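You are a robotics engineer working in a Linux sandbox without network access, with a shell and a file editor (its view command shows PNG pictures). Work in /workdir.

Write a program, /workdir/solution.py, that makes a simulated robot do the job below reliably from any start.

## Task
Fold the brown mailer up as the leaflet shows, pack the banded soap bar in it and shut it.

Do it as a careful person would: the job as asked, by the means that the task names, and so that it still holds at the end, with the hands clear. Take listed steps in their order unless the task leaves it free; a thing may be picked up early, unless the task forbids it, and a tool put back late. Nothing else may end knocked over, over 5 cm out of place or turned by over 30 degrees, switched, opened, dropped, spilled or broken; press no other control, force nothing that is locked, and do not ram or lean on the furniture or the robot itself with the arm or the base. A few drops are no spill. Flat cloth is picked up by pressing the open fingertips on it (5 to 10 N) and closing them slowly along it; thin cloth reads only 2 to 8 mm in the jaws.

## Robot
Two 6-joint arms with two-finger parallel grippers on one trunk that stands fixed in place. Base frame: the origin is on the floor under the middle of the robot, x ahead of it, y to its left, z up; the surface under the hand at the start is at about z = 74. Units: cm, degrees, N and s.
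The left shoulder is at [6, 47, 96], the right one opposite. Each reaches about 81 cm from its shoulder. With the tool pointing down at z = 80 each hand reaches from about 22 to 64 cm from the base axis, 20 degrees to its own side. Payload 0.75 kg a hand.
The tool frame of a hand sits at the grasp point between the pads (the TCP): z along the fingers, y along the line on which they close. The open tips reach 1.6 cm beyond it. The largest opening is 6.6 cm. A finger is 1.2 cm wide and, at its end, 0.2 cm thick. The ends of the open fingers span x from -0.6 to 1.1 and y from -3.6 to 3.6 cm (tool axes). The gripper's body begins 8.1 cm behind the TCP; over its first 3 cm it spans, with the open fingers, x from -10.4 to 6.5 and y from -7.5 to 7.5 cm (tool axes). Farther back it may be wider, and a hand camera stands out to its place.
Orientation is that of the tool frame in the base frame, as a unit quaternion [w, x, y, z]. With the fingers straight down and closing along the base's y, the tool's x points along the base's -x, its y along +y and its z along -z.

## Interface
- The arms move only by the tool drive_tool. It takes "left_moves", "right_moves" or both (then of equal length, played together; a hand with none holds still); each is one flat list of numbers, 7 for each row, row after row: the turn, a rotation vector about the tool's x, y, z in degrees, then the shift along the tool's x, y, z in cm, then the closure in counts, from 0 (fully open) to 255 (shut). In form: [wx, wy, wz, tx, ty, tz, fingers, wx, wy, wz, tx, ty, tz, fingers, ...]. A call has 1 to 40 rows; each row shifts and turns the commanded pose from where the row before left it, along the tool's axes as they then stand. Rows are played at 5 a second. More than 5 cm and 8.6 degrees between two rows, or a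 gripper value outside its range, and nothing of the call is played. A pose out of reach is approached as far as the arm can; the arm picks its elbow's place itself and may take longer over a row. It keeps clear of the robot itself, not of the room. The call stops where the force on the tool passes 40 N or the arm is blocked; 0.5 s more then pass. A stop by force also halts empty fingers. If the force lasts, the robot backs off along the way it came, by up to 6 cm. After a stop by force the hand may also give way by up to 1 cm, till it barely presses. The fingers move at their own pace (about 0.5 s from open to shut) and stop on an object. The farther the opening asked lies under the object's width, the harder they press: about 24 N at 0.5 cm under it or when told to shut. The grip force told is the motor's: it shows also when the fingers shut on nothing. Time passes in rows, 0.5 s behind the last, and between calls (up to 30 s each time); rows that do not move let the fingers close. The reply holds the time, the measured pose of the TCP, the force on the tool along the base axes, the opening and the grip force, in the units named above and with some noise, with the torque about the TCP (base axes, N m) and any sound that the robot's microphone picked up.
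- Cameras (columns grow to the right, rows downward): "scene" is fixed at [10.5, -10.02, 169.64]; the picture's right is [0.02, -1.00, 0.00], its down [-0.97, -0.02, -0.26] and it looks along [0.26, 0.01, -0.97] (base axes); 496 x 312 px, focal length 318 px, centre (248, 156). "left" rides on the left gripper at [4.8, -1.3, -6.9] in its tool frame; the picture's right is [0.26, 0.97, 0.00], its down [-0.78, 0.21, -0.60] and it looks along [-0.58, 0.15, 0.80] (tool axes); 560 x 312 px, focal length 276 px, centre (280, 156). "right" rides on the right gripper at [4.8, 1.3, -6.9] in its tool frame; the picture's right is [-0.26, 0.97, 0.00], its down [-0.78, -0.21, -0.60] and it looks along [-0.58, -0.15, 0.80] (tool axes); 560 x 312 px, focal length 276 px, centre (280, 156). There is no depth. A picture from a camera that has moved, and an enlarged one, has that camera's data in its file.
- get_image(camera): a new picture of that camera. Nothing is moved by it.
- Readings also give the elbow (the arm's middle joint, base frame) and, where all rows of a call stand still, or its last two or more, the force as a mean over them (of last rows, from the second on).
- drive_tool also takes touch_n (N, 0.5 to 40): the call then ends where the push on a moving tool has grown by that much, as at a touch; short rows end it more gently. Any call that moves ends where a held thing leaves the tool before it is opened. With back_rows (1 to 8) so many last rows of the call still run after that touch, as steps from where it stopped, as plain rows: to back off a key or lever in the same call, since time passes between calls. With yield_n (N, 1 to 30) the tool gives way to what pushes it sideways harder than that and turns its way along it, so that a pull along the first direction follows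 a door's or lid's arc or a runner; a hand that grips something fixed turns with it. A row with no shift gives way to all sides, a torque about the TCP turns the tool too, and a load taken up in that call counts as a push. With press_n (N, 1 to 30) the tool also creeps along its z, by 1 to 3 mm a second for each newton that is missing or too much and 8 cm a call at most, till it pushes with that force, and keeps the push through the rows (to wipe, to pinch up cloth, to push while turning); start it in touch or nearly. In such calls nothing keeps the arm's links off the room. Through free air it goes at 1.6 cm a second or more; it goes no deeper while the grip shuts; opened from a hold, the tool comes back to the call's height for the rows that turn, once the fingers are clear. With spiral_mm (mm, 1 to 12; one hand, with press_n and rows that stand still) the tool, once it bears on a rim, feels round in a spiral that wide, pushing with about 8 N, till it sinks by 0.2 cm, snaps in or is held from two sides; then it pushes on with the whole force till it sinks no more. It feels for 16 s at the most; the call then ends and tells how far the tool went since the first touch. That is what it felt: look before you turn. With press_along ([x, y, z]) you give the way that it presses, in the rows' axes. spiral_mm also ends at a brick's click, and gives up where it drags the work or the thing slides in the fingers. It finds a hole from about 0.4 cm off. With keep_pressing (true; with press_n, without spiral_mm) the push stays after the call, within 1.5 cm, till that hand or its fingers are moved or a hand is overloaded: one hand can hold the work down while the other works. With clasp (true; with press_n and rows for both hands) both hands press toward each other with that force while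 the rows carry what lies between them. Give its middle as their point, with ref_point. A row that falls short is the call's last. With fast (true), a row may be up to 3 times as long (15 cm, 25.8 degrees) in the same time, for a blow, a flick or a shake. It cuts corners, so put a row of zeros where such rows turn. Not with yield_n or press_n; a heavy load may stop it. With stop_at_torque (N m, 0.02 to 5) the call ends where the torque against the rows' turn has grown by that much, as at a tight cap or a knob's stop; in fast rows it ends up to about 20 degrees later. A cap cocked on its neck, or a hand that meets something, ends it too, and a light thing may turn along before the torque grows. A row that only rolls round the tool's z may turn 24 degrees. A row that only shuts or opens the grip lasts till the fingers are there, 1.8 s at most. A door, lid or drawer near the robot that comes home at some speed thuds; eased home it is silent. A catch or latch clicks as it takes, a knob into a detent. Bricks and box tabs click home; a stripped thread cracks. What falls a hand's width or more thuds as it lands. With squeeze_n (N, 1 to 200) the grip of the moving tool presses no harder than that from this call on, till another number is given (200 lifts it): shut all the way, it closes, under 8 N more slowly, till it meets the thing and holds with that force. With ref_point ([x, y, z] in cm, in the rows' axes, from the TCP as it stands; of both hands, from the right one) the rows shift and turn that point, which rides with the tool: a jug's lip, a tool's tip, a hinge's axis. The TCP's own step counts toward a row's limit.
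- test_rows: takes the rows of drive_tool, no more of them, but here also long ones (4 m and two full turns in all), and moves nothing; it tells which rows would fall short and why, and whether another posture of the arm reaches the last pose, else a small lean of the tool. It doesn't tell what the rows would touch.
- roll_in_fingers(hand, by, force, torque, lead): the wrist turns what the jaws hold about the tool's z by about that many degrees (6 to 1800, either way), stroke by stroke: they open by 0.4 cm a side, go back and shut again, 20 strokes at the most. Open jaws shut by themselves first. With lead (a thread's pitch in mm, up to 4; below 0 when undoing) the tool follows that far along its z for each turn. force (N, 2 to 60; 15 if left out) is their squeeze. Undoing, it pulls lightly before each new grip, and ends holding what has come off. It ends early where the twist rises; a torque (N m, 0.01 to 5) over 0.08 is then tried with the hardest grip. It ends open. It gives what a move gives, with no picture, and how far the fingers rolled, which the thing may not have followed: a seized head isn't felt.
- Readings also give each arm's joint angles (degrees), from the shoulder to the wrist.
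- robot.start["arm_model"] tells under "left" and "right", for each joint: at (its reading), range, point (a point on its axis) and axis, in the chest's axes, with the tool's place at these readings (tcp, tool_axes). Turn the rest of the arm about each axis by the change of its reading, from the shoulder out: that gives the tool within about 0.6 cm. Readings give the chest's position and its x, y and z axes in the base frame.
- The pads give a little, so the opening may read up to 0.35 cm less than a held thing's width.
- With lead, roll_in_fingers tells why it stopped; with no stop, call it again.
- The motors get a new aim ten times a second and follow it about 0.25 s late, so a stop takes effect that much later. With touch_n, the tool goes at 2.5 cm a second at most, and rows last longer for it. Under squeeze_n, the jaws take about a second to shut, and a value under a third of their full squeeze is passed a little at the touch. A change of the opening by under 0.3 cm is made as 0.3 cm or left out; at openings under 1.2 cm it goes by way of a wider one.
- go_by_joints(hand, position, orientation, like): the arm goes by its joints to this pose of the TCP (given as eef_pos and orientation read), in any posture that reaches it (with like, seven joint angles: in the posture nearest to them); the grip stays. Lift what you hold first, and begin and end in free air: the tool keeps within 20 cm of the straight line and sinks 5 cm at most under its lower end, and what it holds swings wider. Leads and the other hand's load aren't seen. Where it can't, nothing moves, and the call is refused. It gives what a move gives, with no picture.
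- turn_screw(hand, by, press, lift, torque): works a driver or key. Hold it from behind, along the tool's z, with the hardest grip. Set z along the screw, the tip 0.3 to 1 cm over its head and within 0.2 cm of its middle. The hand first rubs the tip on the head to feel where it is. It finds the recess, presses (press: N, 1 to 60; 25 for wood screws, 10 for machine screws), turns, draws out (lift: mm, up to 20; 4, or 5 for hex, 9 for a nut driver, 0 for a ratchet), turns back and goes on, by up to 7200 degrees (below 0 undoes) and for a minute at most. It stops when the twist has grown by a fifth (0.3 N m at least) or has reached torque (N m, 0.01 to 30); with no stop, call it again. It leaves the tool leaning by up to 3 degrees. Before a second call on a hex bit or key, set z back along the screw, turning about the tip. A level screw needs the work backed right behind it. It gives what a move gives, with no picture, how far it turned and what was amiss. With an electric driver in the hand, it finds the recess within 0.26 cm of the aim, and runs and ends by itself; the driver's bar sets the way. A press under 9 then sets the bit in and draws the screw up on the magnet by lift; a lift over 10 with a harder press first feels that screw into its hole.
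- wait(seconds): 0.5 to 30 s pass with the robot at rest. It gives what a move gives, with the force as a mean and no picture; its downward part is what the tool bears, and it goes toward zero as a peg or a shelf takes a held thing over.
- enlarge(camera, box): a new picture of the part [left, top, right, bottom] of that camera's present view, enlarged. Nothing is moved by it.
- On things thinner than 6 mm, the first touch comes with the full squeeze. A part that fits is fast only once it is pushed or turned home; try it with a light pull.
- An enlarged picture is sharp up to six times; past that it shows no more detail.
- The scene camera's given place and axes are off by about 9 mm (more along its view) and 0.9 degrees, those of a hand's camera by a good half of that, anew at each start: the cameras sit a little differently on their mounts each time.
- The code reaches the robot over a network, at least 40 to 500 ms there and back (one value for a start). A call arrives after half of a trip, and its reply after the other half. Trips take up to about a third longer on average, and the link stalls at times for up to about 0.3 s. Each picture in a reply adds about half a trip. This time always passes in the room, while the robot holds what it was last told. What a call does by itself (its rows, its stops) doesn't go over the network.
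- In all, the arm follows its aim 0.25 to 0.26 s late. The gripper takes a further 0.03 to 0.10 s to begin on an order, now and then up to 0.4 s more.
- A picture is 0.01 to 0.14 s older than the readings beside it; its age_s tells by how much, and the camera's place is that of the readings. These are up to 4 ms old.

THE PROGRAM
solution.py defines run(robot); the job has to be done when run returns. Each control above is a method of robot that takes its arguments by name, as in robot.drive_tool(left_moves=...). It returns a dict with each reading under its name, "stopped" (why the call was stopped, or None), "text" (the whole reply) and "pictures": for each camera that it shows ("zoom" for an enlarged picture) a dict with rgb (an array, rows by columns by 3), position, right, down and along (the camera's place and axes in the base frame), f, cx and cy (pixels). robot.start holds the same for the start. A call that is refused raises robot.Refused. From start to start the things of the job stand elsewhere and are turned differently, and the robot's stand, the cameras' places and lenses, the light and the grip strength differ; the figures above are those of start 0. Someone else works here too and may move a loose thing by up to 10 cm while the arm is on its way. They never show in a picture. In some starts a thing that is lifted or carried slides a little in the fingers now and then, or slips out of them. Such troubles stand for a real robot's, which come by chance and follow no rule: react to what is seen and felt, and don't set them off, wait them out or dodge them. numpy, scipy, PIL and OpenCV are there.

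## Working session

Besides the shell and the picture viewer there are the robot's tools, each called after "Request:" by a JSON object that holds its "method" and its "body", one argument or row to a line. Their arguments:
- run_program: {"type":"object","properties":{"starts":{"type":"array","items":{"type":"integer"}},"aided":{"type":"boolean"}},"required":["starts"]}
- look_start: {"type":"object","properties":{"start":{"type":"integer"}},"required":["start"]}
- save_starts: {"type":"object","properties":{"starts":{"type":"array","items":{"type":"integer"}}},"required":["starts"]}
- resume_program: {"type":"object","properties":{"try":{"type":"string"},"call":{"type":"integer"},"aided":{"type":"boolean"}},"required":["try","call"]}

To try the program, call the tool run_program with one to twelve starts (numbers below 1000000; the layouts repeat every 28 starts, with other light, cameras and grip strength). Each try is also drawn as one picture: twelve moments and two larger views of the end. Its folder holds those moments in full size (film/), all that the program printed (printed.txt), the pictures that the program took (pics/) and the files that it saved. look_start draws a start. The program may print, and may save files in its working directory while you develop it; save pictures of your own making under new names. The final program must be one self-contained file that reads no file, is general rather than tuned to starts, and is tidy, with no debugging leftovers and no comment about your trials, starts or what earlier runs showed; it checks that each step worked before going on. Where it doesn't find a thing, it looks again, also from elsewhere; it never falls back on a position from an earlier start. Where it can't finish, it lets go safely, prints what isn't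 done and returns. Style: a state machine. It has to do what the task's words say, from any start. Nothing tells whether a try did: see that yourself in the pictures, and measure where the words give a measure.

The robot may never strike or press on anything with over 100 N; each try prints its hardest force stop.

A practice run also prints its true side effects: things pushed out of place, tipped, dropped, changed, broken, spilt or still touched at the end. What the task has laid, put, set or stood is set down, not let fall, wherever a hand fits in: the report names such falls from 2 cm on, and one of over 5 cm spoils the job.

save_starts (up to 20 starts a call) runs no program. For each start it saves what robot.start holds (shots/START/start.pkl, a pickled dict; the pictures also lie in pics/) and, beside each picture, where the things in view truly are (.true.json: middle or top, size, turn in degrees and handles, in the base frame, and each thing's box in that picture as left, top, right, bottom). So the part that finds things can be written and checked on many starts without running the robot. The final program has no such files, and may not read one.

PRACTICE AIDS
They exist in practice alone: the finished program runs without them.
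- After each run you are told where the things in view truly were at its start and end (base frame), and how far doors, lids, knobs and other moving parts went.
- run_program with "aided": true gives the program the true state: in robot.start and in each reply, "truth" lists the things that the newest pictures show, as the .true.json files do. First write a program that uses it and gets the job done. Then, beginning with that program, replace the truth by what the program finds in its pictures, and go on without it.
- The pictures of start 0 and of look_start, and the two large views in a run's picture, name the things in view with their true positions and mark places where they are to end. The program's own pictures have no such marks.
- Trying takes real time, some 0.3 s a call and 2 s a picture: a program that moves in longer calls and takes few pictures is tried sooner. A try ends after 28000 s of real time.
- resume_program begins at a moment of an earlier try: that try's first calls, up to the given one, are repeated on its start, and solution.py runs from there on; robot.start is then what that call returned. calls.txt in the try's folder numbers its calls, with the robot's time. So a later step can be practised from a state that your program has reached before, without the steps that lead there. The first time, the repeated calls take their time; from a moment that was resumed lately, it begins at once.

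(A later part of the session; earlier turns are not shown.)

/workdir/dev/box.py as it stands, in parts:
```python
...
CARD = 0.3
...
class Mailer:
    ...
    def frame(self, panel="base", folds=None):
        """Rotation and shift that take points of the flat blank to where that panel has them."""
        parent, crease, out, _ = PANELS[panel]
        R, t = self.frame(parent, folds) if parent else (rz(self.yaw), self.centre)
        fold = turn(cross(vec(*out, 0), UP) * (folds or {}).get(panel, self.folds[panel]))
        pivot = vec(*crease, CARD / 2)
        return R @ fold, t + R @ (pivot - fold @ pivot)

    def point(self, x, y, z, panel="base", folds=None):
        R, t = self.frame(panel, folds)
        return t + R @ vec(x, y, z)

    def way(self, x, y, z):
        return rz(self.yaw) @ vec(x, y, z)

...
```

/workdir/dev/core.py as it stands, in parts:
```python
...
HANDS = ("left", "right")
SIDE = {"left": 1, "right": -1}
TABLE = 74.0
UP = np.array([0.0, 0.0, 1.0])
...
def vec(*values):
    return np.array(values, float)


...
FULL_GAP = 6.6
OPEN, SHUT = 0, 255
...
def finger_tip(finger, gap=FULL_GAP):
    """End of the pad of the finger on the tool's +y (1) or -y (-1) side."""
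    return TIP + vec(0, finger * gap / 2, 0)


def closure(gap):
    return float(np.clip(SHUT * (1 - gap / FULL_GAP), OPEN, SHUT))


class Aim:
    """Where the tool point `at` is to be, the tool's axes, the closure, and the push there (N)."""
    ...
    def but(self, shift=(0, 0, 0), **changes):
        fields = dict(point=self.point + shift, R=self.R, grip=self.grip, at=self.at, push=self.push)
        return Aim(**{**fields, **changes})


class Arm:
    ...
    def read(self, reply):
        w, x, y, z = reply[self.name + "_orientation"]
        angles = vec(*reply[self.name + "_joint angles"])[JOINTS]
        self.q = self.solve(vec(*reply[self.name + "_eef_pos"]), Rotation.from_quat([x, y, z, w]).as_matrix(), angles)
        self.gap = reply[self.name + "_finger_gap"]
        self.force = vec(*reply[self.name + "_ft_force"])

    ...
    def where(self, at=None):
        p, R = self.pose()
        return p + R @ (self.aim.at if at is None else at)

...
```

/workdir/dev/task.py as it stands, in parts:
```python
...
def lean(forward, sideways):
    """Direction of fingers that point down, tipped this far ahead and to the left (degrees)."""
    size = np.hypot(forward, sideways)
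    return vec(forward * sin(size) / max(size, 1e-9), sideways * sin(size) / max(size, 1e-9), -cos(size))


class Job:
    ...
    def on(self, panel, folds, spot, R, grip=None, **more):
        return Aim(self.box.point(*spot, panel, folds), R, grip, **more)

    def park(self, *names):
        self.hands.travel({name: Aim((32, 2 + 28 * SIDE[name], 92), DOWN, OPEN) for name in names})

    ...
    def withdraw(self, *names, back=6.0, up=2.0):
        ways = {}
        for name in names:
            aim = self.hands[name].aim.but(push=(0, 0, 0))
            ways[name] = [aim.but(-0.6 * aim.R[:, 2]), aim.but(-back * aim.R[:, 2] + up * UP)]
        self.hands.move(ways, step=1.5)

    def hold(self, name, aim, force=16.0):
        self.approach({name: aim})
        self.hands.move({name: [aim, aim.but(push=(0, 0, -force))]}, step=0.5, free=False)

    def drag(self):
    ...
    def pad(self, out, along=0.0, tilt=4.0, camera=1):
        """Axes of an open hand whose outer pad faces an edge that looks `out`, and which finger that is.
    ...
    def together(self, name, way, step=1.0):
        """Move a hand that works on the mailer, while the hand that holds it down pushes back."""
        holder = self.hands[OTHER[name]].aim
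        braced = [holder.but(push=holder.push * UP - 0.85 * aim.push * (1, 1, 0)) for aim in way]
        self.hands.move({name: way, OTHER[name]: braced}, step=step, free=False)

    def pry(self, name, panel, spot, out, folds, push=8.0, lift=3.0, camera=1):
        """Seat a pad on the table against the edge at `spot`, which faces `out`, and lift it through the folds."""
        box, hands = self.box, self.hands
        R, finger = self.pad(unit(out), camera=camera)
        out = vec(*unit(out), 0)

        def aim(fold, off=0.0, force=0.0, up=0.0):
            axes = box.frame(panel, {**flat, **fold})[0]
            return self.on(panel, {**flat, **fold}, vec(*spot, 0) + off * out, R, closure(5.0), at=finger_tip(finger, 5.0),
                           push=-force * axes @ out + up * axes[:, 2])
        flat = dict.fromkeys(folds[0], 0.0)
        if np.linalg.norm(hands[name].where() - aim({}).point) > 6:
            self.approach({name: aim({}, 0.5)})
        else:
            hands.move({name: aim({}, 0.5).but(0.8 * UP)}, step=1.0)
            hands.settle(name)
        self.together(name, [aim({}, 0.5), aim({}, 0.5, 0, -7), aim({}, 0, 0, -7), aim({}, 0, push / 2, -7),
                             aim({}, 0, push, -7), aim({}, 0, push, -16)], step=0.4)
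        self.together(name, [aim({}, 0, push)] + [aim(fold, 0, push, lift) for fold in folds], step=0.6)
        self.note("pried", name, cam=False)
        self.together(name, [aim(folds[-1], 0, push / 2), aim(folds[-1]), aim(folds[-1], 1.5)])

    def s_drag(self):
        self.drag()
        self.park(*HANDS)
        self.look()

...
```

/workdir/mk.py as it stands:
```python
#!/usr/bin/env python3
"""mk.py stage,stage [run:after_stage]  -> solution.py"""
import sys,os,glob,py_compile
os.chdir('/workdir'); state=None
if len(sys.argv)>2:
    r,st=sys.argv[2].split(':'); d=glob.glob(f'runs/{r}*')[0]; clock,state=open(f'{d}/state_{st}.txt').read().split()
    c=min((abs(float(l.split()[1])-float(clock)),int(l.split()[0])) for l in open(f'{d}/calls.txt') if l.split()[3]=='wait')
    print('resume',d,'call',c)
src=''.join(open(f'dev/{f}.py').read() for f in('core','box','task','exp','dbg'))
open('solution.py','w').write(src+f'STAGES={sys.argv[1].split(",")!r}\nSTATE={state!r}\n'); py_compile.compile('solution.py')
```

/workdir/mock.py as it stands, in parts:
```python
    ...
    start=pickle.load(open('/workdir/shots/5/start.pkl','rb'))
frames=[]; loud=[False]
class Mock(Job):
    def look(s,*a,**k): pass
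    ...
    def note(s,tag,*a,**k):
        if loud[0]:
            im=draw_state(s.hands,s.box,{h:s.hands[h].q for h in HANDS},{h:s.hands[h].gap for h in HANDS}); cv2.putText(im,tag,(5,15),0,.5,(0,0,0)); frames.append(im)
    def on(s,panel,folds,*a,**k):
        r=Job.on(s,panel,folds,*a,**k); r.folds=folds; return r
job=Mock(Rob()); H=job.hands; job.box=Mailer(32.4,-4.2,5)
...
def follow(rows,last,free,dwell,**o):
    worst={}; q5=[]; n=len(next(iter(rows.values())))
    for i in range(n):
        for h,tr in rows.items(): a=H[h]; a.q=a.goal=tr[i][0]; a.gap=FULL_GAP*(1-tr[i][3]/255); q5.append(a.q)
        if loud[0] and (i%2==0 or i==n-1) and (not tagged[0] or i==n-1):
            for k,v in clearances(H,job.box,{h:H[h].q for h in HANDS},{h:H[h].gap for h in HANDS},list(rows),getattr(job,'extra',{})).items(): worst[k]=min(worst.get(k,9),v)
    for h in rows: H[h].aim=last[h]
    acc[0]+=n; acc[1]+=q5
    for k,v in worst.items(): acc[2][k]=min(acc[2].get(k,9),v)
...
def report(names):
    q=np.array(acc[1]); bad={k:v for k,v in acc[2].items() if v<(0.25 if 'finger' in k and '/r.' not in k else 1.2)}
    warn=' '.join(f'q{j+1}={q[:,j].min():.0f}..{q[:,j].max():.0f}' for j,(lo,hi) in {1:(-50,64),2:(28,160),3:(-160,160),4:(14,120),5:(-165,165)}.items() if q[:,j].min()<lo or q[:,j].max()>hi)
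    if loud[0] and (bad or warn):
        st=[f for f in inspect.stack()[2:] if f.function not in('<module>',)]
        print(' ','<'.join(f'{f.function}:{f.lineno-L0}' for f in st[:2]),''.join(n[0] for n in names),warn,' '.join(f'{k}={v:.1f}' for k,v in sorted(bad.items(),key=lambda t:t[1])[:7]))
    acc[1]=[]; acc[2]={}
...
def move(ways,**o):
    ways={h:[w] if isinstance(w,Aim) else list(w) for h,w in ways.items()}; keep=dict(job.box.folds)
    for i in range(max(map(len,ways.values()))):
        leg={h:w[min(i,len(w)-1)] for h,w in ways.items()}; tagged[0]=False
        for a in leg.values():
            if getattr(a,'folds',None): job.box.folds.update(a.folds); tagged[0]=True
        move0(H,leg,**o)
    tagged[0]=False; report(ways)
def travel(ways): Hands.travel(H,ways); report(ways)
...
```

```bash
cd /workdir; python3 - <<'E'
s=open('dev/task.py').read()
i=s.index('    def s_drag')
s=s[:i]+'''    def sweep(self, name, panel, crease, spot, out, begin, end, along, force, overlap=1.5, gap=FULL_GAP, dwell=0):
        """Push a raised panel on about `crease`, with a pad behind its edge at `spot`, and let it spring back."""
        box, hands = self.box, self.hands
        R, finger = self.pad(out, along, camera=SIDE[name] * -out[0])
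        out = vec(*out, 0)

        def aim(angle, off=0.0, load=0.0):
            fold = {crease: angle}
            axes = box.frame(panel, fold)[0]
            result = self.on(panel, fold, vec(*spot, 0) - (angle > 90) * overlap * out, R, closure(gap), at=finger_tip(finger, gap))
            result.point += off * box.way(*out) - (angle <= 90) * overlap * UP
            result.push = load * force * (axes[:, 2] - np.interp(angle, (0, 45, 90), (2.0, 0.5, 0.3)) * axes @ out)
            return result
        rest = 0.58 * (end - 8)
        clear = aim(begin, 1.5)
        if np.linalg.norm(hands[name].where() - clear.point) > 8:
            hands.travel({name: clear.but((overlap + 3) * UP)})
        hands.move({name: [clear.but((overlap + 1) * UP), clear]}, step=1.5)
        self.together(name, [aim(begin)] + [aim(a, 0, 1) for a in np.linspace(begin + 8, end, 9)], step=1.5)
        if dwell:
            self.robot.wait(seconds=dwell)
        self.note("swept", name, cam=False)
        self.together(name, [aim(a) for a in np.linspace(end - 5, rest, 5)] + [aim(rest, 1.5), aim(rest, 1.5).but((overlap + 2) * UP)], step=2.5)

    def s_drag(self):
        self.drag()
        self.park(*HANDS)
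        self.look()

    def s_front(self):
        box, hands = self.box, self.hands
        R = box.axes(lean(-20, -28), (-0.5, -0.87, 0))
        self.hold("left", Aim(box.point(-0.3, -2.0, CARD), R, SHUT), 20)
        for top in (20, 50):
            self.pry("right", "front", (-10.6, -2.3), (-1, 0), [{"front": a} for a in np.linspace(2, top, 6)], camera=-1)
            self.note("free", cam=False)
        self.withdraw("left", back=2.0, up=1.0)
        self.hold("left", Aim(box.point(3.4, -1.0, CARD), R, SHUT), 20)
        self.sweep("right", "front", "front", (-10.6, -4.5), (-1, 0), 22, 143, 15, 5.0, overlap=1.1, gap=4.0, dwell=3)
        self.withdraw(*HANDS)
        self.park(*HANDS)
        self.look()

    def s_back(self):
        box, hands = self.box, self.hands
        self.hold("right", Aim(box.point(0.5, 2.5, CARD), box.axes(lean(0, 20), (0.94, -0.34, 0)), SHUT), 20)
        for top in (15, 35):
            self.pry("left", "left wing", (19.3, 9.77), (0.94, 0.34), [{"back": a} for a in np.linspace(1, top, 6)], push=6, lift=1.5, camera=-1)
            self.note("free", cam=False)
        self.sweep("left", "left wing", "back", (19.2, 10.5), (1, 0), 13, 70, 20, 2.0)
        self.note("free", cam=False)
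        self.withdraw("right", back=7)
        self.hold("right", Aim(box.point(-2, -13.3, CARD), box.axes(lean(0, 40), (-1, 0, 0)), SHUT), 20)
        self.sweep("left", "tuck", "back", (25.45, 2.0), (1, 0), 30, 144, 28, 1.5, dwell=3)
        self.withdraw(*HANDS)
        self.park(*HANDS)
        self.look()
'''
open('dev/task.py','w').write(s)
s=open('mock.py').read()
s=s.replace("    for h in rows: H[h].aim=last[h]\n","    for h in rows: H[h].aim=last[h]\n")
s=s.replace("bad={k:v for k,v in acc[2].items() if v<","bad={k:v for k,v in acc[2].items() if not('finger' in k and k.split('/')[1] in touched) and v<")
s=s.replace("r=Job.on(s,panel,folds,*a,**k); r.folds=folds; return r","r=Job.on(s,panel,folds,*a,**k); r.folds=folds; touched.clear(); touched.append(panel); return r")
s=s.replace("frames=[]; loud=[False]","frames=[]; loud=[False]; touched=[]")
open('mock.py','w').write(s)
E
./mock.py drag,front,back front | cut -c1-170; ./mk.py front,back 042:drag
```

```text
front
  together:77<pry:97 rl  l.motor/r.finger-1=1.2
  together:77<pry:99 rl  l.motor/r.finger-1=1.2
  together:77<sweep:119 rl  l.cam/r.finger-1=0.3
  together:77<sweep:123 rl  l.cam/r.finger-1=0.5
back
  together:77<pry:97 lr  l.finger-1/lid=0.1
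  pry:93<s_back:148 l  l.finger-1/lid=0.0
  together:77<pry:97 lr  l.finger-1/lid=0.1
rows 488
resume runs/042_start5 call (0.0, 18)
```

```bash
cd /workdir; python3 - <<'E'
s=open('dev/task.py').read()
s=s.replace("overlap=1.5, gap=FULL_GAP, dwell=0","overlap=1.5, gaps=(FULL_GAP, FULL_GAP), dwell=0")
s=s.replace("            fold = {crease: angle}\n            axes","            fold, gap = {crease: angle}, np.interp(angle, (30, 100), gaps)\n            axes")
s=s.replace("overlap=1.1, gap=4.0,","overlap=1.1, gaps=(5.0, 2.5),")
s=s.replace("(19.3, 9.77)","(18.95, 10.75)")
open('dev/task.py','w').write(s)
E
./mock.py drag,front,back front | cut -c1-170; ./mk.py front,back 042:drag
```

```text
front
  together:77<pry:97 rl  l.motor/r.finger-1=1.2
  together:77<pry:99 rl  l.motor/r.finger-1=1.2
  together:77<sweep:119 rl  l.cam/r.finger-1=1.0
back
  pry:93<s_back:148 l  l.finger-1/lid=0.0
rows 487
resume runs/042_start5 call (0.0, 18)
```

Request:
{"method": "resume_program", "body": {
  "try": "runs/042_start5",
  "call": 18,
  "aided": true
}}

```text
start 5: the program ran to its end; ended at 220 s after 86 calls; force stops 0; side effects: none; picture: runs/043_start5/film.png
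truly, at the start (base frame, cm): brown mailer middle [32.4, -4.2, 74.1], turned -85.0 degrees; banded soap bar middle [46.8, -27.5, 75.5], turned 14.0 degrees; brown mailer inside top [32.8, -4.1, 74.3], turned -85.0 degrees; brown mailer left outer wall middle [31.4, 7.4, 74.1], turned to -0.0 degrees (shut 90.0, open 0.0); brown mailer left wall top middle [31.1, 10.5, 74.1], turned to -0.0 degrees (shut 90.0, open 0.0); brown mailer left back ear middle [39.2, 7.2, 74.1], turned to 0.0 degrees (shut 90.0, open 0.0); brown mailer left inner wall middle [30.8, 13.5, 74.1], turned to -0.0 degrees (shut 90.0, open 0.0); brown mailer left front ear middle [23.7, 5.9, 74.1], turned to -0.0 degrees (shut 90.0, open 0.0); guest soap middle [44.8, -37.0, 76.7], turned -93.0 degrees; brown mailer back wall middle [40.3, -3.5, 74.1], turned to -0.0 degrees (shut 90.0, open 0.0); guest soap middle [38.8, -37.0, 76.7], turned -88.0 degrees; brown mailer left lid wing middle [47.2, 6.8, 74.1], turned to 0.0 degrees (shut 90.0, open 0.0); brown mailer front wall middle [24.5, -4.8, 74.1], turned to 0.0 degrees (shut 90.0, open 0.0); guest soap middle [32.8, -37.0, 76.7], turned -92.0 degrees; brown mailer lid middle [48.0, -2.8, 74.1], turned to -0.0 degrees (shut 90.0, open 0.0); brown mailer right inner wall middle [33.9, -21.8, 74.1], turned to -0.0 degrees (shut 90.0, open 0.0)
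truly, at the end (base frame, cm): brown mailer middle [35.8, 0.1, 74.5], turned -78.0 degrees; banded soap bar middle [46.8, -27.5, 75.5], turned 14.0 degrees; brown mailer inside top [36.2, 0.2, 74.6], turned -78.0 degrees; guest soap middle [32.8, -37.0, 76.7], turned -92.0 degrees; guest soap middle [26.8, -37.0, 76.7], turned -87.0 degrees; guest soap middle [38.8, -37.0, 76.7], turned -88.0 degrees; brown mailer right front ear middle [32.6, -11.5, 77.5], turned to -0.7 degrees (shut 90.0, open 0.0); brown mailer right inner wall middle [39.3, -17.2, 74.5], turned to 0.0 degrees (shut 90.0, open 0.0); brown mailer left inner wall middle [32.2, 17.4, 74.5], turned to -0.0 degrees (shut 90.0, open 0.0); brown mailer right wall top middle [38.7, -14.3, 74.5], turned to 0.6 degrees (shut 90.0, open 0.0); guest soap middle [44.8, -37.0, 76.7], turned -93.0 degrees; brown mailer left wall top middle [32.8, 14.5, 74.5], turned to -0.0 degrees (shut 90.0, open 0.0); brown mailer right outer wall middle [38.1, -11.3, 74.5], turned to -0.0 degrees (shut 90.0, open 0.0); brown mailer left front ear middle [28.3, 9.5, 77.5], turned to -0.7 degrees (shut 90.0, open 0.0); brown mailer left outer wall middle [33.5, 11.5, 74.5], turned to 0.0 degrees (shut 90.0, open 0.0); brown mailer left back ear middle [41.2, 12.2, 74.2], turned to 0.0 degrees (shut 90.0, open 0.0)
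truly, parts that move: brown mailer left outer wall turns from 90 (shut) to 0 (open) degrees: -0 at the start, -0 to -0 on the way, 0 at the end; brown mailer left wall top turns from 90 (shut) to 0 (open) degrees: -0 at the start, -0 to -0 on the way, -0 at the end; brown mailer left back ear turns from 90 (shut) to 0 (open) degrees: 0 at the start, 0 to 0.1 on the way, 0 at the end; brown mailer left inner wall turns from 90 (shut) to 0 (open) degrees: -0 at the start, -0 to -0 on the way, -0 at the end; brown mailer left front ear turns from 90 (shut) to 0 (open) degrees: -0 at the start, -8.7 to -0 on the way, -0.7 at the end; brown mailer back wall turns from 90 (shut) to 0 (open) degrees: -0 at the start, -0 to 19.4 on the way, 3.8 at the end; brown mailer left lid wing turns from 90 (shut) to 0 (open) degrees: 0 at the start, 0 to 18.1 on the way, 3.9 at the end; brown mailer front wall turns from 90 (shut) to 0 (open) degrees: 0 at the start, 0 to 138.9 on the way, 79.8 at the end
```

```bash
cd /workdir; cat runs/043_start5/out.txt
```

```text
   pried r miss [-0.07 -0.01 -0.52] F [-14.  -5.  -5.] gap 5.1
[3] pried M [35.6  0.4] 11.0 (0, 74.1) front=15
[4] free M [35.6  0.4] 11.0 (0, 74.1) 
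   pried r miss [0.26 0.06 0.14] F [-9.  1.  6.] gap 5.1
[5] pried M [35.6  0.4] 11.0 (0, 74.1) front=52
[6] free M [35.6  0.4] 11.0 (0, 74.1) front=24
   swept r miss [ 0.13 -0.05  0.15] F [-5. -5.  4.] gap 2.6
[7] swept M [35.9  0.5] 12.0 (0, 74.1) front=139 Lfe=-9 Rfe=-9
[8] look M [35.8  0.7] 12.0 (0, 74.2) 
   pried l miss [-0.21 -0.02  0.13] F [ 1. 10.  0.] gap 5.15
[9] pried M [35.8  0.6] 12.0 (0, 74.1) back=8 front=80 Lw=12 lid=8
[10] free M [35.9  0.6] 12.0 (0, 74.1) front=80
   pried l miss [-0.65 -0.24  0.2 ] F [-4. 12. -2.] gap 5.1
[11] pried M [35.9  0.6] 12.0 (0, 74.1) back=19 front=80 Lw=18 lid=23
[12] free M [35.9  0.6] 12.0 (0, 74.1) back=4 front=80 Lw=4 lid=5
   swept l miss [-0.78 -0.76  0.27] F [ 1. -1. -0.] gap 6.61
[13] swept M [35.9  0.6] 12.0 (0, 74.1) back=4 front=80 Lw=4 lid=6
[14] free M [35.9  0.6] 12.0 (0, 74.1) back=4 front=80 Lw=4 lid=6
   swept l miss [-0.16 -0.    0.09] F [ 1. -3.  1.] gap 6.61
[15] swept M [35.8  0.6] 12.0 (0, 74.2) back=4 front=80 lid=6
[16] look M [35.8  0.1] 12.0 (4, 74.5) 
```

```bash
cd /workdir; python3 - <<'E'
s=open('dev/task.py').read()
s=s.replace("push=8.0, lift=3.0, camera=1","push=8.0, keep=8.0, lift=3.0, camera=1")
s=s.replace("[aim(fold, 0, push, lift) for fold in folds], step=0.6)","[aim(fold, 0, keep if i else push, lift) for i, fold in enumerate(folds)], step=0.6)")
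s=s.replace("[aim(folds[-1], 0, push / 2), aim(folds[-1])","[aim(folds[-1], 0, keep / 2), aim(folds[-1])")
a=s.index("        for top in (15, 35):"); b=s.index('        self.withdraw("right", back=7)')
s=s[:a]+'''        self.pry("left", "left wing", (18.95, 10.75), (0.94, 0.34), [{"back": a} for a in (2, 6, 12, 18, 24, 30)], push=5, keep=2.5, lift=1.0, camera=-1)
        self.look()
        self.sweep("left", "left wing", "back", (19.2, 10.5), (1, 0), box.folds["back"], 72, 20, 1.3, overlap=1.2)
        self.look()
'''+s[b:]
s=s.replace('(25.45, 2.0), (1, 0), 30, 144, 28, 1.5','(25.45, 2.0), (1, 0), box.folds["back"], 144, 28, 1.2')
open('dev/task.py','w').write(s)
E
./mk.py back 043:front
```

```text
resume runs/043_start5 call (0.0, 58)
```

Request:
{"method": "resume_program", "body": {
  "try": "runs/043_start5",
  "call": 58,
  "aided": true
}}

```text
start 5: the program crashed; ended at 176 s after 27 calls; force stops 0; side effects: order box right side is still touched; picture: runs/044_start5/film.png
truly, at the start (base frame, cm): brown mailer middle [32.4, -4.2, 74.1], turned -85.0 degrees; banded soap bar middle [46.8, -27.5, 75.5], turned 14.0 degrees; brown mailer inside top [32.8, -4.1, 74.3], turned -85.0 degrees; brown mailer left outer wall middle [31.4, 7.4, 74.1], turned to -0.0 degrees (shut 90.0, open 0.0); brown mailer left wall top middle [31.1, 10.5, 74.1], turned to -0.0 degrees (shut 90.0, open 0.0); brown mailer left back ear middle [39.2, 7.2, 74.1], turned to 0.0 degrees (shut 90.0, open 0.0); brown mailer left inner wall middle [30.8, 13.5, 74.1], turned to -0.0 degrees (shut 90.0, open 0.0); brown mailer left front ear middle [23.7, 5.9, 74.1], turned to -0.0 degrees (shut 90.0, open 0.0); guest soap middle [44.8, -37.0,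 76.7], turned -93.0 degrees; brown mailer back wall middle [40.3, -3.5, 74.1], turned to -0.0 degrees (shut 90.0, open 0.0); guest soap middle [38.8, -37.0, 76.7], turned -88.0 degrees; brown mailer left lid wing middle [47.2, 6.8, 74.1], turned to 0.0 degrees (shut 90.0, open 0.0); brown mailer front wall middle [24.5, -4.8, 74.1], turned to 0.0 degrees (shut 90.0, open 0.0); guest soap middle [32.8, -37.0, 76.7], turned -92.0 degrees; brown mailer lid middle [48.0, -2.8, 74.1], turned to -0.0 degrees (shut 90.0, open 0.0); brown mailer right inner wall middle [33.9, -21.8, 74.1], turned to -0.0 degrees (shut 90.0, open 0.0)
truly, at the end (base frame, cm): brown mailer middle [35.8, 0.5, 74.2], turned -78.0 degrees; banded soap bar middle [46.8, -27.5, 75.5], turned 14.0 degrees; brown mailer inside top [36.2, 0.6, 74.3], turned -78.0 degrees; brown mailer right wall top middle [38.8, -13.9, 74.1], turned to 0.6 degrees (shut 90.0, open 0.0); brown mailer right outer wall middle [38.2, -10.8, 74.1], turned to -0.1 degrees (shut 90.0, open 0.0); brown mailer right inner wall middle [39.4, -16.8, 74.2], turned to -0.0 degrees (shut 90.0, open 0.0); brown mailer right front ear middle [32.5, -11.2, 76.7], turned to -0.7 degrees (shut 90.0, open 0.0); brown mailer right back ear middle [45.6, -8.4, 74.2], turned to 0.0 degrees (shut 90.0, open 0.0); brown mailer left lid wing middle [49.1, 13.2, 74.2], turned to -0.0 degrees (shut 90.0, open 0.0); brown mailer left back ear middle [41.1, 12.6, 74.2], turned to 0.0 degrees (shut 90.0, open 0.0); brown mailer front wall middle [30.3, -0.7, 76.8], turned to 79.9 degrees (shut 90.0, open 0.0); brown mailer lid middle [51.1, 3.8, 74.2], turned to -0.2 degrees (shut 90.0, open 0.0); brown mailer back wall middle [43.5, 2.2,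 74.2], turned to 0.1 degrees (shut 90.0, open 0.0); brown mailer right lid wing middle [53.1, -5.7, 74.2], turned to 0.1 degrees (shut 90.0, open 0.0); brown mailer tuck flap middle [58.3, 5.3, 74.2], turned to 0.1 degrees (shut 90.0, open 0.0); brown mailer left outer wall middle [33.4, 11.9, 74.2], turned to 0.0 degrees (shut 90.0, open 0.0)
truly, parts that move: brown mailer left outer wall turns from 90 (shut) to 0 (open) degrees: -0 at the start, -0 to -0 on the way, 0 at the end; brown mailer left wall top turns from 90 (shut) to 0 (open) degrees: -0 at the start, -0 to -0 on the way, -0 at the end; brown mailer left back ear turns from 90 (shut) to 0 (open) degrees: 0 at the start, 0 to 0.1 on the way, 0 at the end; brown mailer left inner wall turns from 90 (shut) to 0 (open) degrees: -0 at the start, -0 to -0 on the way, -0 at the end; brown mailer left front ear turns from 90 (shut) to 0 (open) degrees: -0 at the start, -8.7 to -0 on the way, -0.7 at the end; brown mailer back wall turns from 90 (shut) to 0 (open) degrees: -0 at the start, -0 to 0.2 on the way, 0.1 at the end; brown mailer left lid wing turns from 90 (shut) to 0 (open) degrees: 0 at the start, 0 to 0.3 on the way, -0 at the end; brown mailer front wall turns from 90 (shut) to 0 (open) degrees: 0 at the start, 0 to 138.9 on the way, 79.9 at the end
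Traceback (most recent call last):
  File "solution.py", line 628, in run
    getattr(job,'s_'+name)(); job.save(name)
    ~~~~~~~~~~~~~~~~~~~~~~^^
  File "solution.py", line 566, in s_back
    self.sweep("left", "tuck", "back", (25.45, 2.0), (1, 0), box.folds["back"], 144, 28, 1.2, dwell=3)
    ~~~~~~~~~~^^^^^^^^^^^^^^^^^^^^^^^^^^^^^^^^^^^^^^^^^^^^^^^^^^^^^^^^^^^^^^^^^^^^^^^^^^^^^^^^^^^^^^^^
  File "solution.py", line 530, in sweep
    hands.travel({name: clear.but((overlap + 3) * UP)})
    ~~~~~~~~~~~~^^^^^^^^^^^^^^^^^^^^^^^^^^^^^^^^^^^^^^^
  File "solution.py", line 333, in travel
    legs[name] = (q[name], arm.readings_for(b.tcp, b.R), a.grip, b)
                           ~~~~~~~~~~~~~~~~^^^^^^^^^^^^
  File "solution.py", line 207, in readings_for
    raise Trouble(f"the {self.name} hand does not reach {np.round(p, 1)}")
<run_path>.Trouble: the left hand does not reach [58.6  7.8 78.8]
```

```bash
cd /workdir; cat runs/044_start5/out.txt
```

```text
   pried l miss [-1.28 -1.38  0.17] F [ 3. -2. -1.] gap 5.01
[9] pried M [35.8  0.7] 12.0 (0, 74.1) front=80
[10] look M [35.8  0.7] 12.0 (0, 74.1) front=80
   swept l miss [-0.38 -0.28  0.07] F [ 3. -1.  1.] gap 6.61
[11] swept M [35.8  0.6] 12.0 (0, 74.1) front=80
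[12] look M [35.8  0.6] 12.0 (0, 74.1) front=80
```

```bash
cd /workdir; python3 - <<'E'
s=open('dev/task.py').read()
s=s.replace("push=5, keep=2.5, lift=1.0","push=6, keep=5, lift=1.0")
s=s.replace("np.interp(angle, (0, 45, 90), (2.0, 0.5, 0.3)) * axes @ out)","0.3 * axes @ out) - load * np.interp(angle, (20, 50), (4.5, 0)) * axes @ out")
s=s.replace("            result.push = load","            result.point[2] = max(result.point[2], TABLE + 0.35)\n            result.push = load")
s=s.replace("[aim(begin)] + [aim(a, 0, 1) for a in np.linspace(begin + 8, end, 9)]","[aim(begin), aim(begin + 1, 0, 1)] + [aim(a, 0, 1) for a in np.linspace(begin + 8, end, 9)]")
open('dev/task.py','w').write(s)
E
./mk.py back 043:front
```

```text
resume runs/043_start5 call (0.0, 58)
```

Request:
{"method": "resume_program", "body": {
  "try": "runs/043_start5",
  "call": 58,
  "aided": true
}}

```text
start 5: the program crashed; ended at 179 s after 29 calls; force stops 0; side effects: order box right side is still touched; picture: runs/045_start5/film.png
truly, at the start (base frame, cm): brown mailer middle [32.4, -4.2, 74.1], turned -85.0 degrees; banded soap bar middle [46.8, -27.5, 75.5], turned 14.0 degrees; brown mailer inside top [32.8, -4.1, 74.3], turned -85.0 degrees; brown mailer left outer wall middle [31.4, 7.4, 74.1], turned to -0.0 degrees (shut 90.0, open 0.0); brown mailer left wall top middle [31.1, 10.5, 74.1], turned to -0.0 degrees (shut 90.0, open 0.0); brown mailer left back ear middle [39.2, 7.2, 74.1], turned to 0.0 degrees (shut 90.0, open 0.0); brown mailer left inner wall middle [30.8, 13.5, 74.1], turned to -0.0 degrees (shut 90.0, open 0.0); brown mailer left front ear middle [23.7, 5.9, 74.1], turned to -0.0 degrees (shut 90.0, open 0.0); guest soap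 middle [44.8, -37.0, 76.7], turned -93.0 degrees; brown mailer back wall middle [40.3, -3.5, 74.1], turned to -0.0 degrees (shut 90.0, open 0.0); guest soap middle [38.8, -37.0, 76.7], turned -88.0 degrees; brown mailer left lid wing middle [47.2, 6.8, 74.1], turned to 0.0 degrees (shut 90.0, open 0.0); brown mailer front wall middle [24.5, -4.8, 74.1], turned to 0.0 degrees (shut 90.0, open 0.0); guest soap middle [32.8, -37.0, 76.7], turned -92.0 degrees; brown mailer lid middle [48.0, -2.8, 74.1], turned to -0.0 degrees (shut 90.0, open 0.0); brown mailer right inner wall middle [33.9, -21.8, 74.1], turned to -0.0 degrees (shut 90.0, open 0.0)
truly, at the end (base frame, cm): brown mailer middle [35.8, 0.5, 74.2], turned -78.0 degrees; banded soap bar middle [46.8, -27.5, 75.5], turned 14.0 degrees; brown mailer inside top [36.2, 0.6, 74.3], turned -78.0 degrees; brown mailer right wall top middle [38.9, -13.9, 74.1], turned to 0.5 degrees (shut 90.0, open 0.0); brown mailer right outer wall middle [38.2, -10.9, 74.1], turned to -0.0 degrees (shut 90.0, open 0.0); brown mailer right inner wall middle [39.5, -16.8, 74.2], turned to 0.0 degrees (shut 90.0, open 0.0); brown mailer right front ear middle [32.5, -11.2, 76.7], turned to -0.7 degrees (shut 90.0, open 0.0); brown mailer right back ear middle [45.6, -8.4, 74.2], turned to 0.0 degrees (shut 90.0, open 0.0); brown mailer left lid wing middle [49.1, 13.3, 74.3], turned to -0.6 degrees (shut 90.0, open 0.0); brown mailer left back ear middle [41.1, 12.6, 74.2], turned to 0.1 degrees (shut 90.0, open 0.0); brown mailer front wall middle [30.3, -0.7, 76.8], turned to 79.9 degrees (shut 90.0, open 0.0); brown mailer lid middle [51.1, 3.8, 74.3], turned to -1.6 degrees (shut 90.0, open 0.0); brown mailer back wall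 middle [43.5, 2.2, 74.2], turned to 1.5 degrees (shut 90.0, open 0.0); brown mailer tuck flap middle [58.3, 5.4, 74.3], turned to 0.4 degrees (shut 90.0, open 0.0); brown mailer right lid wing middle [53.2, -5.7, 74.3], turned to 0.0 degrees (shut 90.0, open 0.0); brown mailer left outer wall middle [33.3, 11.8, 74.2], turned to 0.0 degrees (shut 90.0, open 0.0)
truly, parts that move: brown mailer left outer wall turns from 90 (shut) to 0 (open) degrees: -0 at the start, -0 to -0 on the way, 0 at the end; brown mailer left wall top turns from 90 (shut) to 0 (open) degrees: -0 at the start, -0 to -0 on the way, -0 at the end; brown mailer left back ear turns from 90 (shut) to 0 (open) degrees: 0 at the start, 0 to 0.1 on the way, 0.1 at the end; brown mailer left inner wall turns from 90 (shut) to 0 (open) degrees: -0 at the start, -0 to -0 on the way, -0 at the end; brown mailer left front ear turns from 90 (shut) to 0 (open) degrees: -0 at the start, -0.7 to -0 on the way, -0.7 at the end; brown mailer back wall turns from 90 (shut) to 0 (open) degrees: -0 at the start, -0 to 17.5 on the way, 1.5 at the end; brown mailer left lid wing turns from 90 (shut) to 0 (open) degrees: 0 at the start, -0.6 to 14.4 on the way, -0.6 at the end; brown mailer front wall turns from 90 (shut) to 0 (open) degrees: 0 at the start, 0 to 80 on the way, 79.9 at the end
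Traceback (most recent call last):
  File "solution.py", line 629, in run
    getattr(job,'s_'+name)(); job.save(name)
    ~~~~~~~~~~~~~~~~~~~~~~^^
  File "solution.py", line 567, in s_back
    self.sweep("left", "tuck", "back", (25.45, 2.0), (1, 0), box.folds["back"], 144, 28, 1.2, dwell=3)
    ~~~~~~~~~~^^^^^^^^^^^^^^^^^^^^^^^^^^^^^^^^^^^^^^^^^^^^^^^^^^^^^^^^^^^^^^^^^^^^^^^^^^^^^^^^^^^^^^^^
  File "solution.py", line 531, in sweep
    hands.travel({name: clear.but((overlap + 3) * UP)})
    ~~~~~~~~~~~~^^^^^^^^^^^^^^^^^^^^^^^^^^^^^^^^^^^^^^^
  File "solution.py", line 333, in travel
    legs[name] = (q[name], arm.readings_for(b.tcp, b.R), a.grip, b)
                           ~~~~~~~~~~~~~~~~^^^^^^^^^^^^
  File "solution.py", line 207, in readings_for
    raise Trouble(f"the {self.name} hand does not reach {np.round(p, 1)}")
<run_path>.Trouble: the left hand does not reach [58.6  7.8 80.7]
```

```bash
cd /workdir; cat runs/045_start5/out.txt
```

```text
   pried l miss [-0.18 -0.14 -0.06] F [ 2.  6. -2.] gap 5.1
[9] pried M [35.8  0.7] 12.0 (0, 74.1) back=18 front=80 Lw=14 lid=15
[10] look M [35.8  0.7] 12.0 (0, 74.1) front=80 lid=-2
   swept l miss [-0.37 -0.37 -0.07] F [ 6. -5. -2.] gap 6.61
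[11] swept M [35.8  0.6] 12.0 (0, 74.1) front=80 lid=-2
[12] look M [35.8  0.6] 12.0 (0, 74.1) front=80 lid=-2
```

```bash
cd /workdir; python3 - <<'E'
s=open('dev/task.py').read()
s=s.replace('[{"back": a} for a in (2, 6, 12, 18, 24, 30)], push=6, keep=5','[{"back": a, "lid": b, "left wing": c} for a, b, c in ((1, 1, 1), (4, 4, 5), (10, 9, 10), (17, 14, 14), (24, 17, 15), (32, 19, 15))], push=6, keep=4.5')
s=s.replace("rest = 0.58 * (end - 8)","rest = 0.6 * (min(end, 140) - 13)")
open('dev/task.py','w').write(s)
E
./mock.py drag,front,back back | cut -c1-170 | head -8;  ./mk.py back 043:front
```

```text
back
  together:77<sweep:120 lr  r.cam/lid=0.3
  together:77<sweep:124 lr  r.cam/lid=1.0
  together:77<sweep:120 lr  l.finger-1/beam=0.0
  together:77<sweep:124 lr  l.finger-1/beam=0.1
rows 456
resume runs/043_start5 call (0.0, 58)
```

Request:
{"method": "resume_program", "body": {
  "try": "runs/043_start5",
  "call": 58,
  "aided": true
}}

```text
start 5: the program crashed; ended at 182 s after 30 calls; force stops 0; side effects: order box right side is still touched; picture: runs/046_start5/film.png
truly, at the start (base frame, cm): brown mailer middle [32.4, -4.2, 74.1], turned -85.0 degrees; banded soap bar middle [46.8, -27.5, 75.5], turned 14.0 degrees; brown mailer inside top [32.8, -4.1, 74.3], turned -85.0 degrees; brown mailer left outer wall middle [31.4, 7.4, 74.1], turned to -0.0 degrees (shut 90.0, open 0.0); brown mailer left wall top middle [31.1, 10.5, 74.1], turned to -0.0 degrees (shut 90.0, open 0.0); brown mailer left back ear middle [39.2, 7.2, 74.1], turned to 0.0 degrees (shut 90.0, open 0.0); brown mailer left inner wall middle [30.8, 13.5, 74.1], turned to -0.0 degrees (shut 90.0, open 0.0); brown mailer left front ear middle [23.7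, 5.9, 74.1], turned to -0.0 degrees (shut 90.0, open 0.0); guest soap middle [44.8, -37.0, 76.7], turned -93.0 degrees; brown mailer back wall middle [40.3, -3.5, 74.1], turned to -0.0 degrees (shut 90.0, open 0.0); guest soap middle [38.8, -37.0, 76.7], turned -88.0 degrees; brown mailer left lid wing middle [47.2, 6.8, 74.1], turned to 0.0 degrees (shut 90.0, open 0.0); brown mailer front wall middle [24.5, -4.8, 74.1], turned to 0.0 degrees (shut 90.0, open 0.0); guest soap middle [32.8, -37.0, 76.7], turned -92.0 degrees; brown mailer lid middle [48.0, -2.8, 74.1], turned to -0.0 degrees (shut 90.0, open 0.0); brown mailer right inner wall middle [33.9, -21.8, 74.1], turned to -0.0 degrees (shut 90.0, open 0.0)
truly, at the end (base frame, cm): brown mailer middle [35.8, 0.3, 74.2], turned -77.0 degrees; banded soap bar middle [46.8, -27.5, 75.5], turned 14.0 degrees; brown mailer inside top [36.2, 0.4, 74.3], turned -77.0 degrees; brown mailer right wall top middle [39.1, -14.0, 74.1], turned to 0.6 degrees (shut 90.0, open 0.0); brown mailer right outer wall middle [38.4, -11.0, 74.1], turned to -0.1 degrees (shut 90.0, open 0.0); brown mailer right inner wall middle [39.8, -16.9, 74.2], turned to -0.0 degrees (shut 90.0, open 0.0); brown mailer right front ear middle [32.7, -11.4, 76.7], turned to -0.7 degrees (shut 90.0, open 0.0); brown mailer right back ear middle [45.8, -8.4, 74.2], turned to 0.0 degrees (shut 90.0, open 0.0); brown mailer left lid wing middle [48.9, 13.3, 74.3], turned to -0.4 degrees (shut 90.0, open 0.0); brown mailer left back ear middle [40.9, 12.5, 74.2], turned to 0.0 degrees (shut 90.0, open 0.0); brown mailer front wall middle [30.3, -1.0, 76.8], turned to 79.8 degrees (shut 90.0, open 0.0); brown mailer lid middle [51.0, 3.9, 74.3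], turned to -1.3 degrees (shut 90.0, open 0.0); brown mailer back wall middle [43.5, 2.1, 74.2], turned to 1.3 degrees (shut 90.0, open 0.0); brown mailer tuck flap middle [58.2, 5.6, 74.3], turned to 0.5 degrees (shut 90.0, open 0.0); brown mailer right lid wing middle [53.3, -5.5, 74.3], turned to 0.0 degrees (shut 90.0, open 0.0); brown mailer left outer wall middle [33.1, 11.6, 74.2], turned to 0.1 degrees (shut 90.0, open 0.0)
truly, parts that move: brown mailer left outer wall turns from 90 (shut) to 0 (open) degrees: -0 at the start, -0 to 0.1 on the way, 0.1 at the end; brown mailer left wall top turns from 90 (shut) to 0 (open) degrees: -0 at the start, -0 to -0 on the way, -0 at the end; brown mailer left back ear turns from 90 (shut) to 0 (open) degrees: 0 at the start, 0 to 0.1 on the way, 0 at the end; brown mailer left inner wall turns from 90 (shut) to 0 (open) degrees: -0 at the start, -0 to -0 on the way, -0 at the end; brown mailer left front ear turns from 90 (shut) to 0 (open) degrees: -0 at the start, -0.7 to -0 on the way, -0.7 at the end; brown mailer back wall turns from 90 (shut) to 0 (open) degrees: -0 at the start, -0 to 1.3 on the way, 1.3 at the end; brown mailer left lid wing turns from 90 (shut) to 0 (open) degrees: 0 at the start, -0.4 to 0.8 on the way, -0.4 at the end; brown mailer front wall turns from 90 (shut) to 0 (open) degrees: 0 at the start, 0 to 80 on the way, 79.8 at the end
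Traceback (most recent call last):
  File "solution.py", line 629, in run
    getattr(job,'s_'+name)(); job.save(name)
    ~~~~~~~~~~~~~~~~~~~~~~^^
  File "solution.py", line 567, in s_back
    self.sweep("left", "tuck", "back", (25.45, 2.0), (1, 0), box.folds["back"], 144, 28, 1.2, dwell=3)
    ~~~~~~~~~~^^^^^^^^^^^^^^^^^^^^^^^^^^^^^^^^^^^^^^^^^^^^^^^^^^^^^^^^^^^^^^^^^^^^^^^^^^^^^^^^^^^^^^^^
  File "solution.py", line 531, in sweep
    hands.travel({name: clear.but((overlap + 3) * UP)})
    ~~~~~~~~~~~~^^^^^^^^^^^^^^^^^^^^^^^^^^^^^^^^^^^^^^^
  File "solution.py", line 333, in travel
    legs[name] = (q[name], arm.readings_for(b.tcp, b.R), a.grip, b)
                           ~~~~~~~~~~~~~~~~^^^^^^^^^^^^
  File "solution.py", line 207, in readings_for
    raise Trouble(f"the {self.name} hand does not reach {np.round(p, 1)}")
<run_path>.Trouble: the left hand does not reach [58.5  8.  80.7]
```

```bash
cd /workdir; cat runs/046_start5/out.txt
```

```text
   pried l miss [-1.88 -2.05 -0.56] F [ 8. -8. -2.] gap 5.01
[9] pried M [35.7  0.5] 13.0 (0, 74.1) front=80
[10] look M [35.7  0.5] 13.0 (0, 74.1) front=80
   swept l miss [-0.57 -0.35 -0.01] F [-3.  2. -2.] gap 6.61
[11] swept M [35.9  0.4] 13.0 (0, 74.1) front=80
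[12] look M [35.9  0.4] 13.0 (0, 74.1) front=80
```

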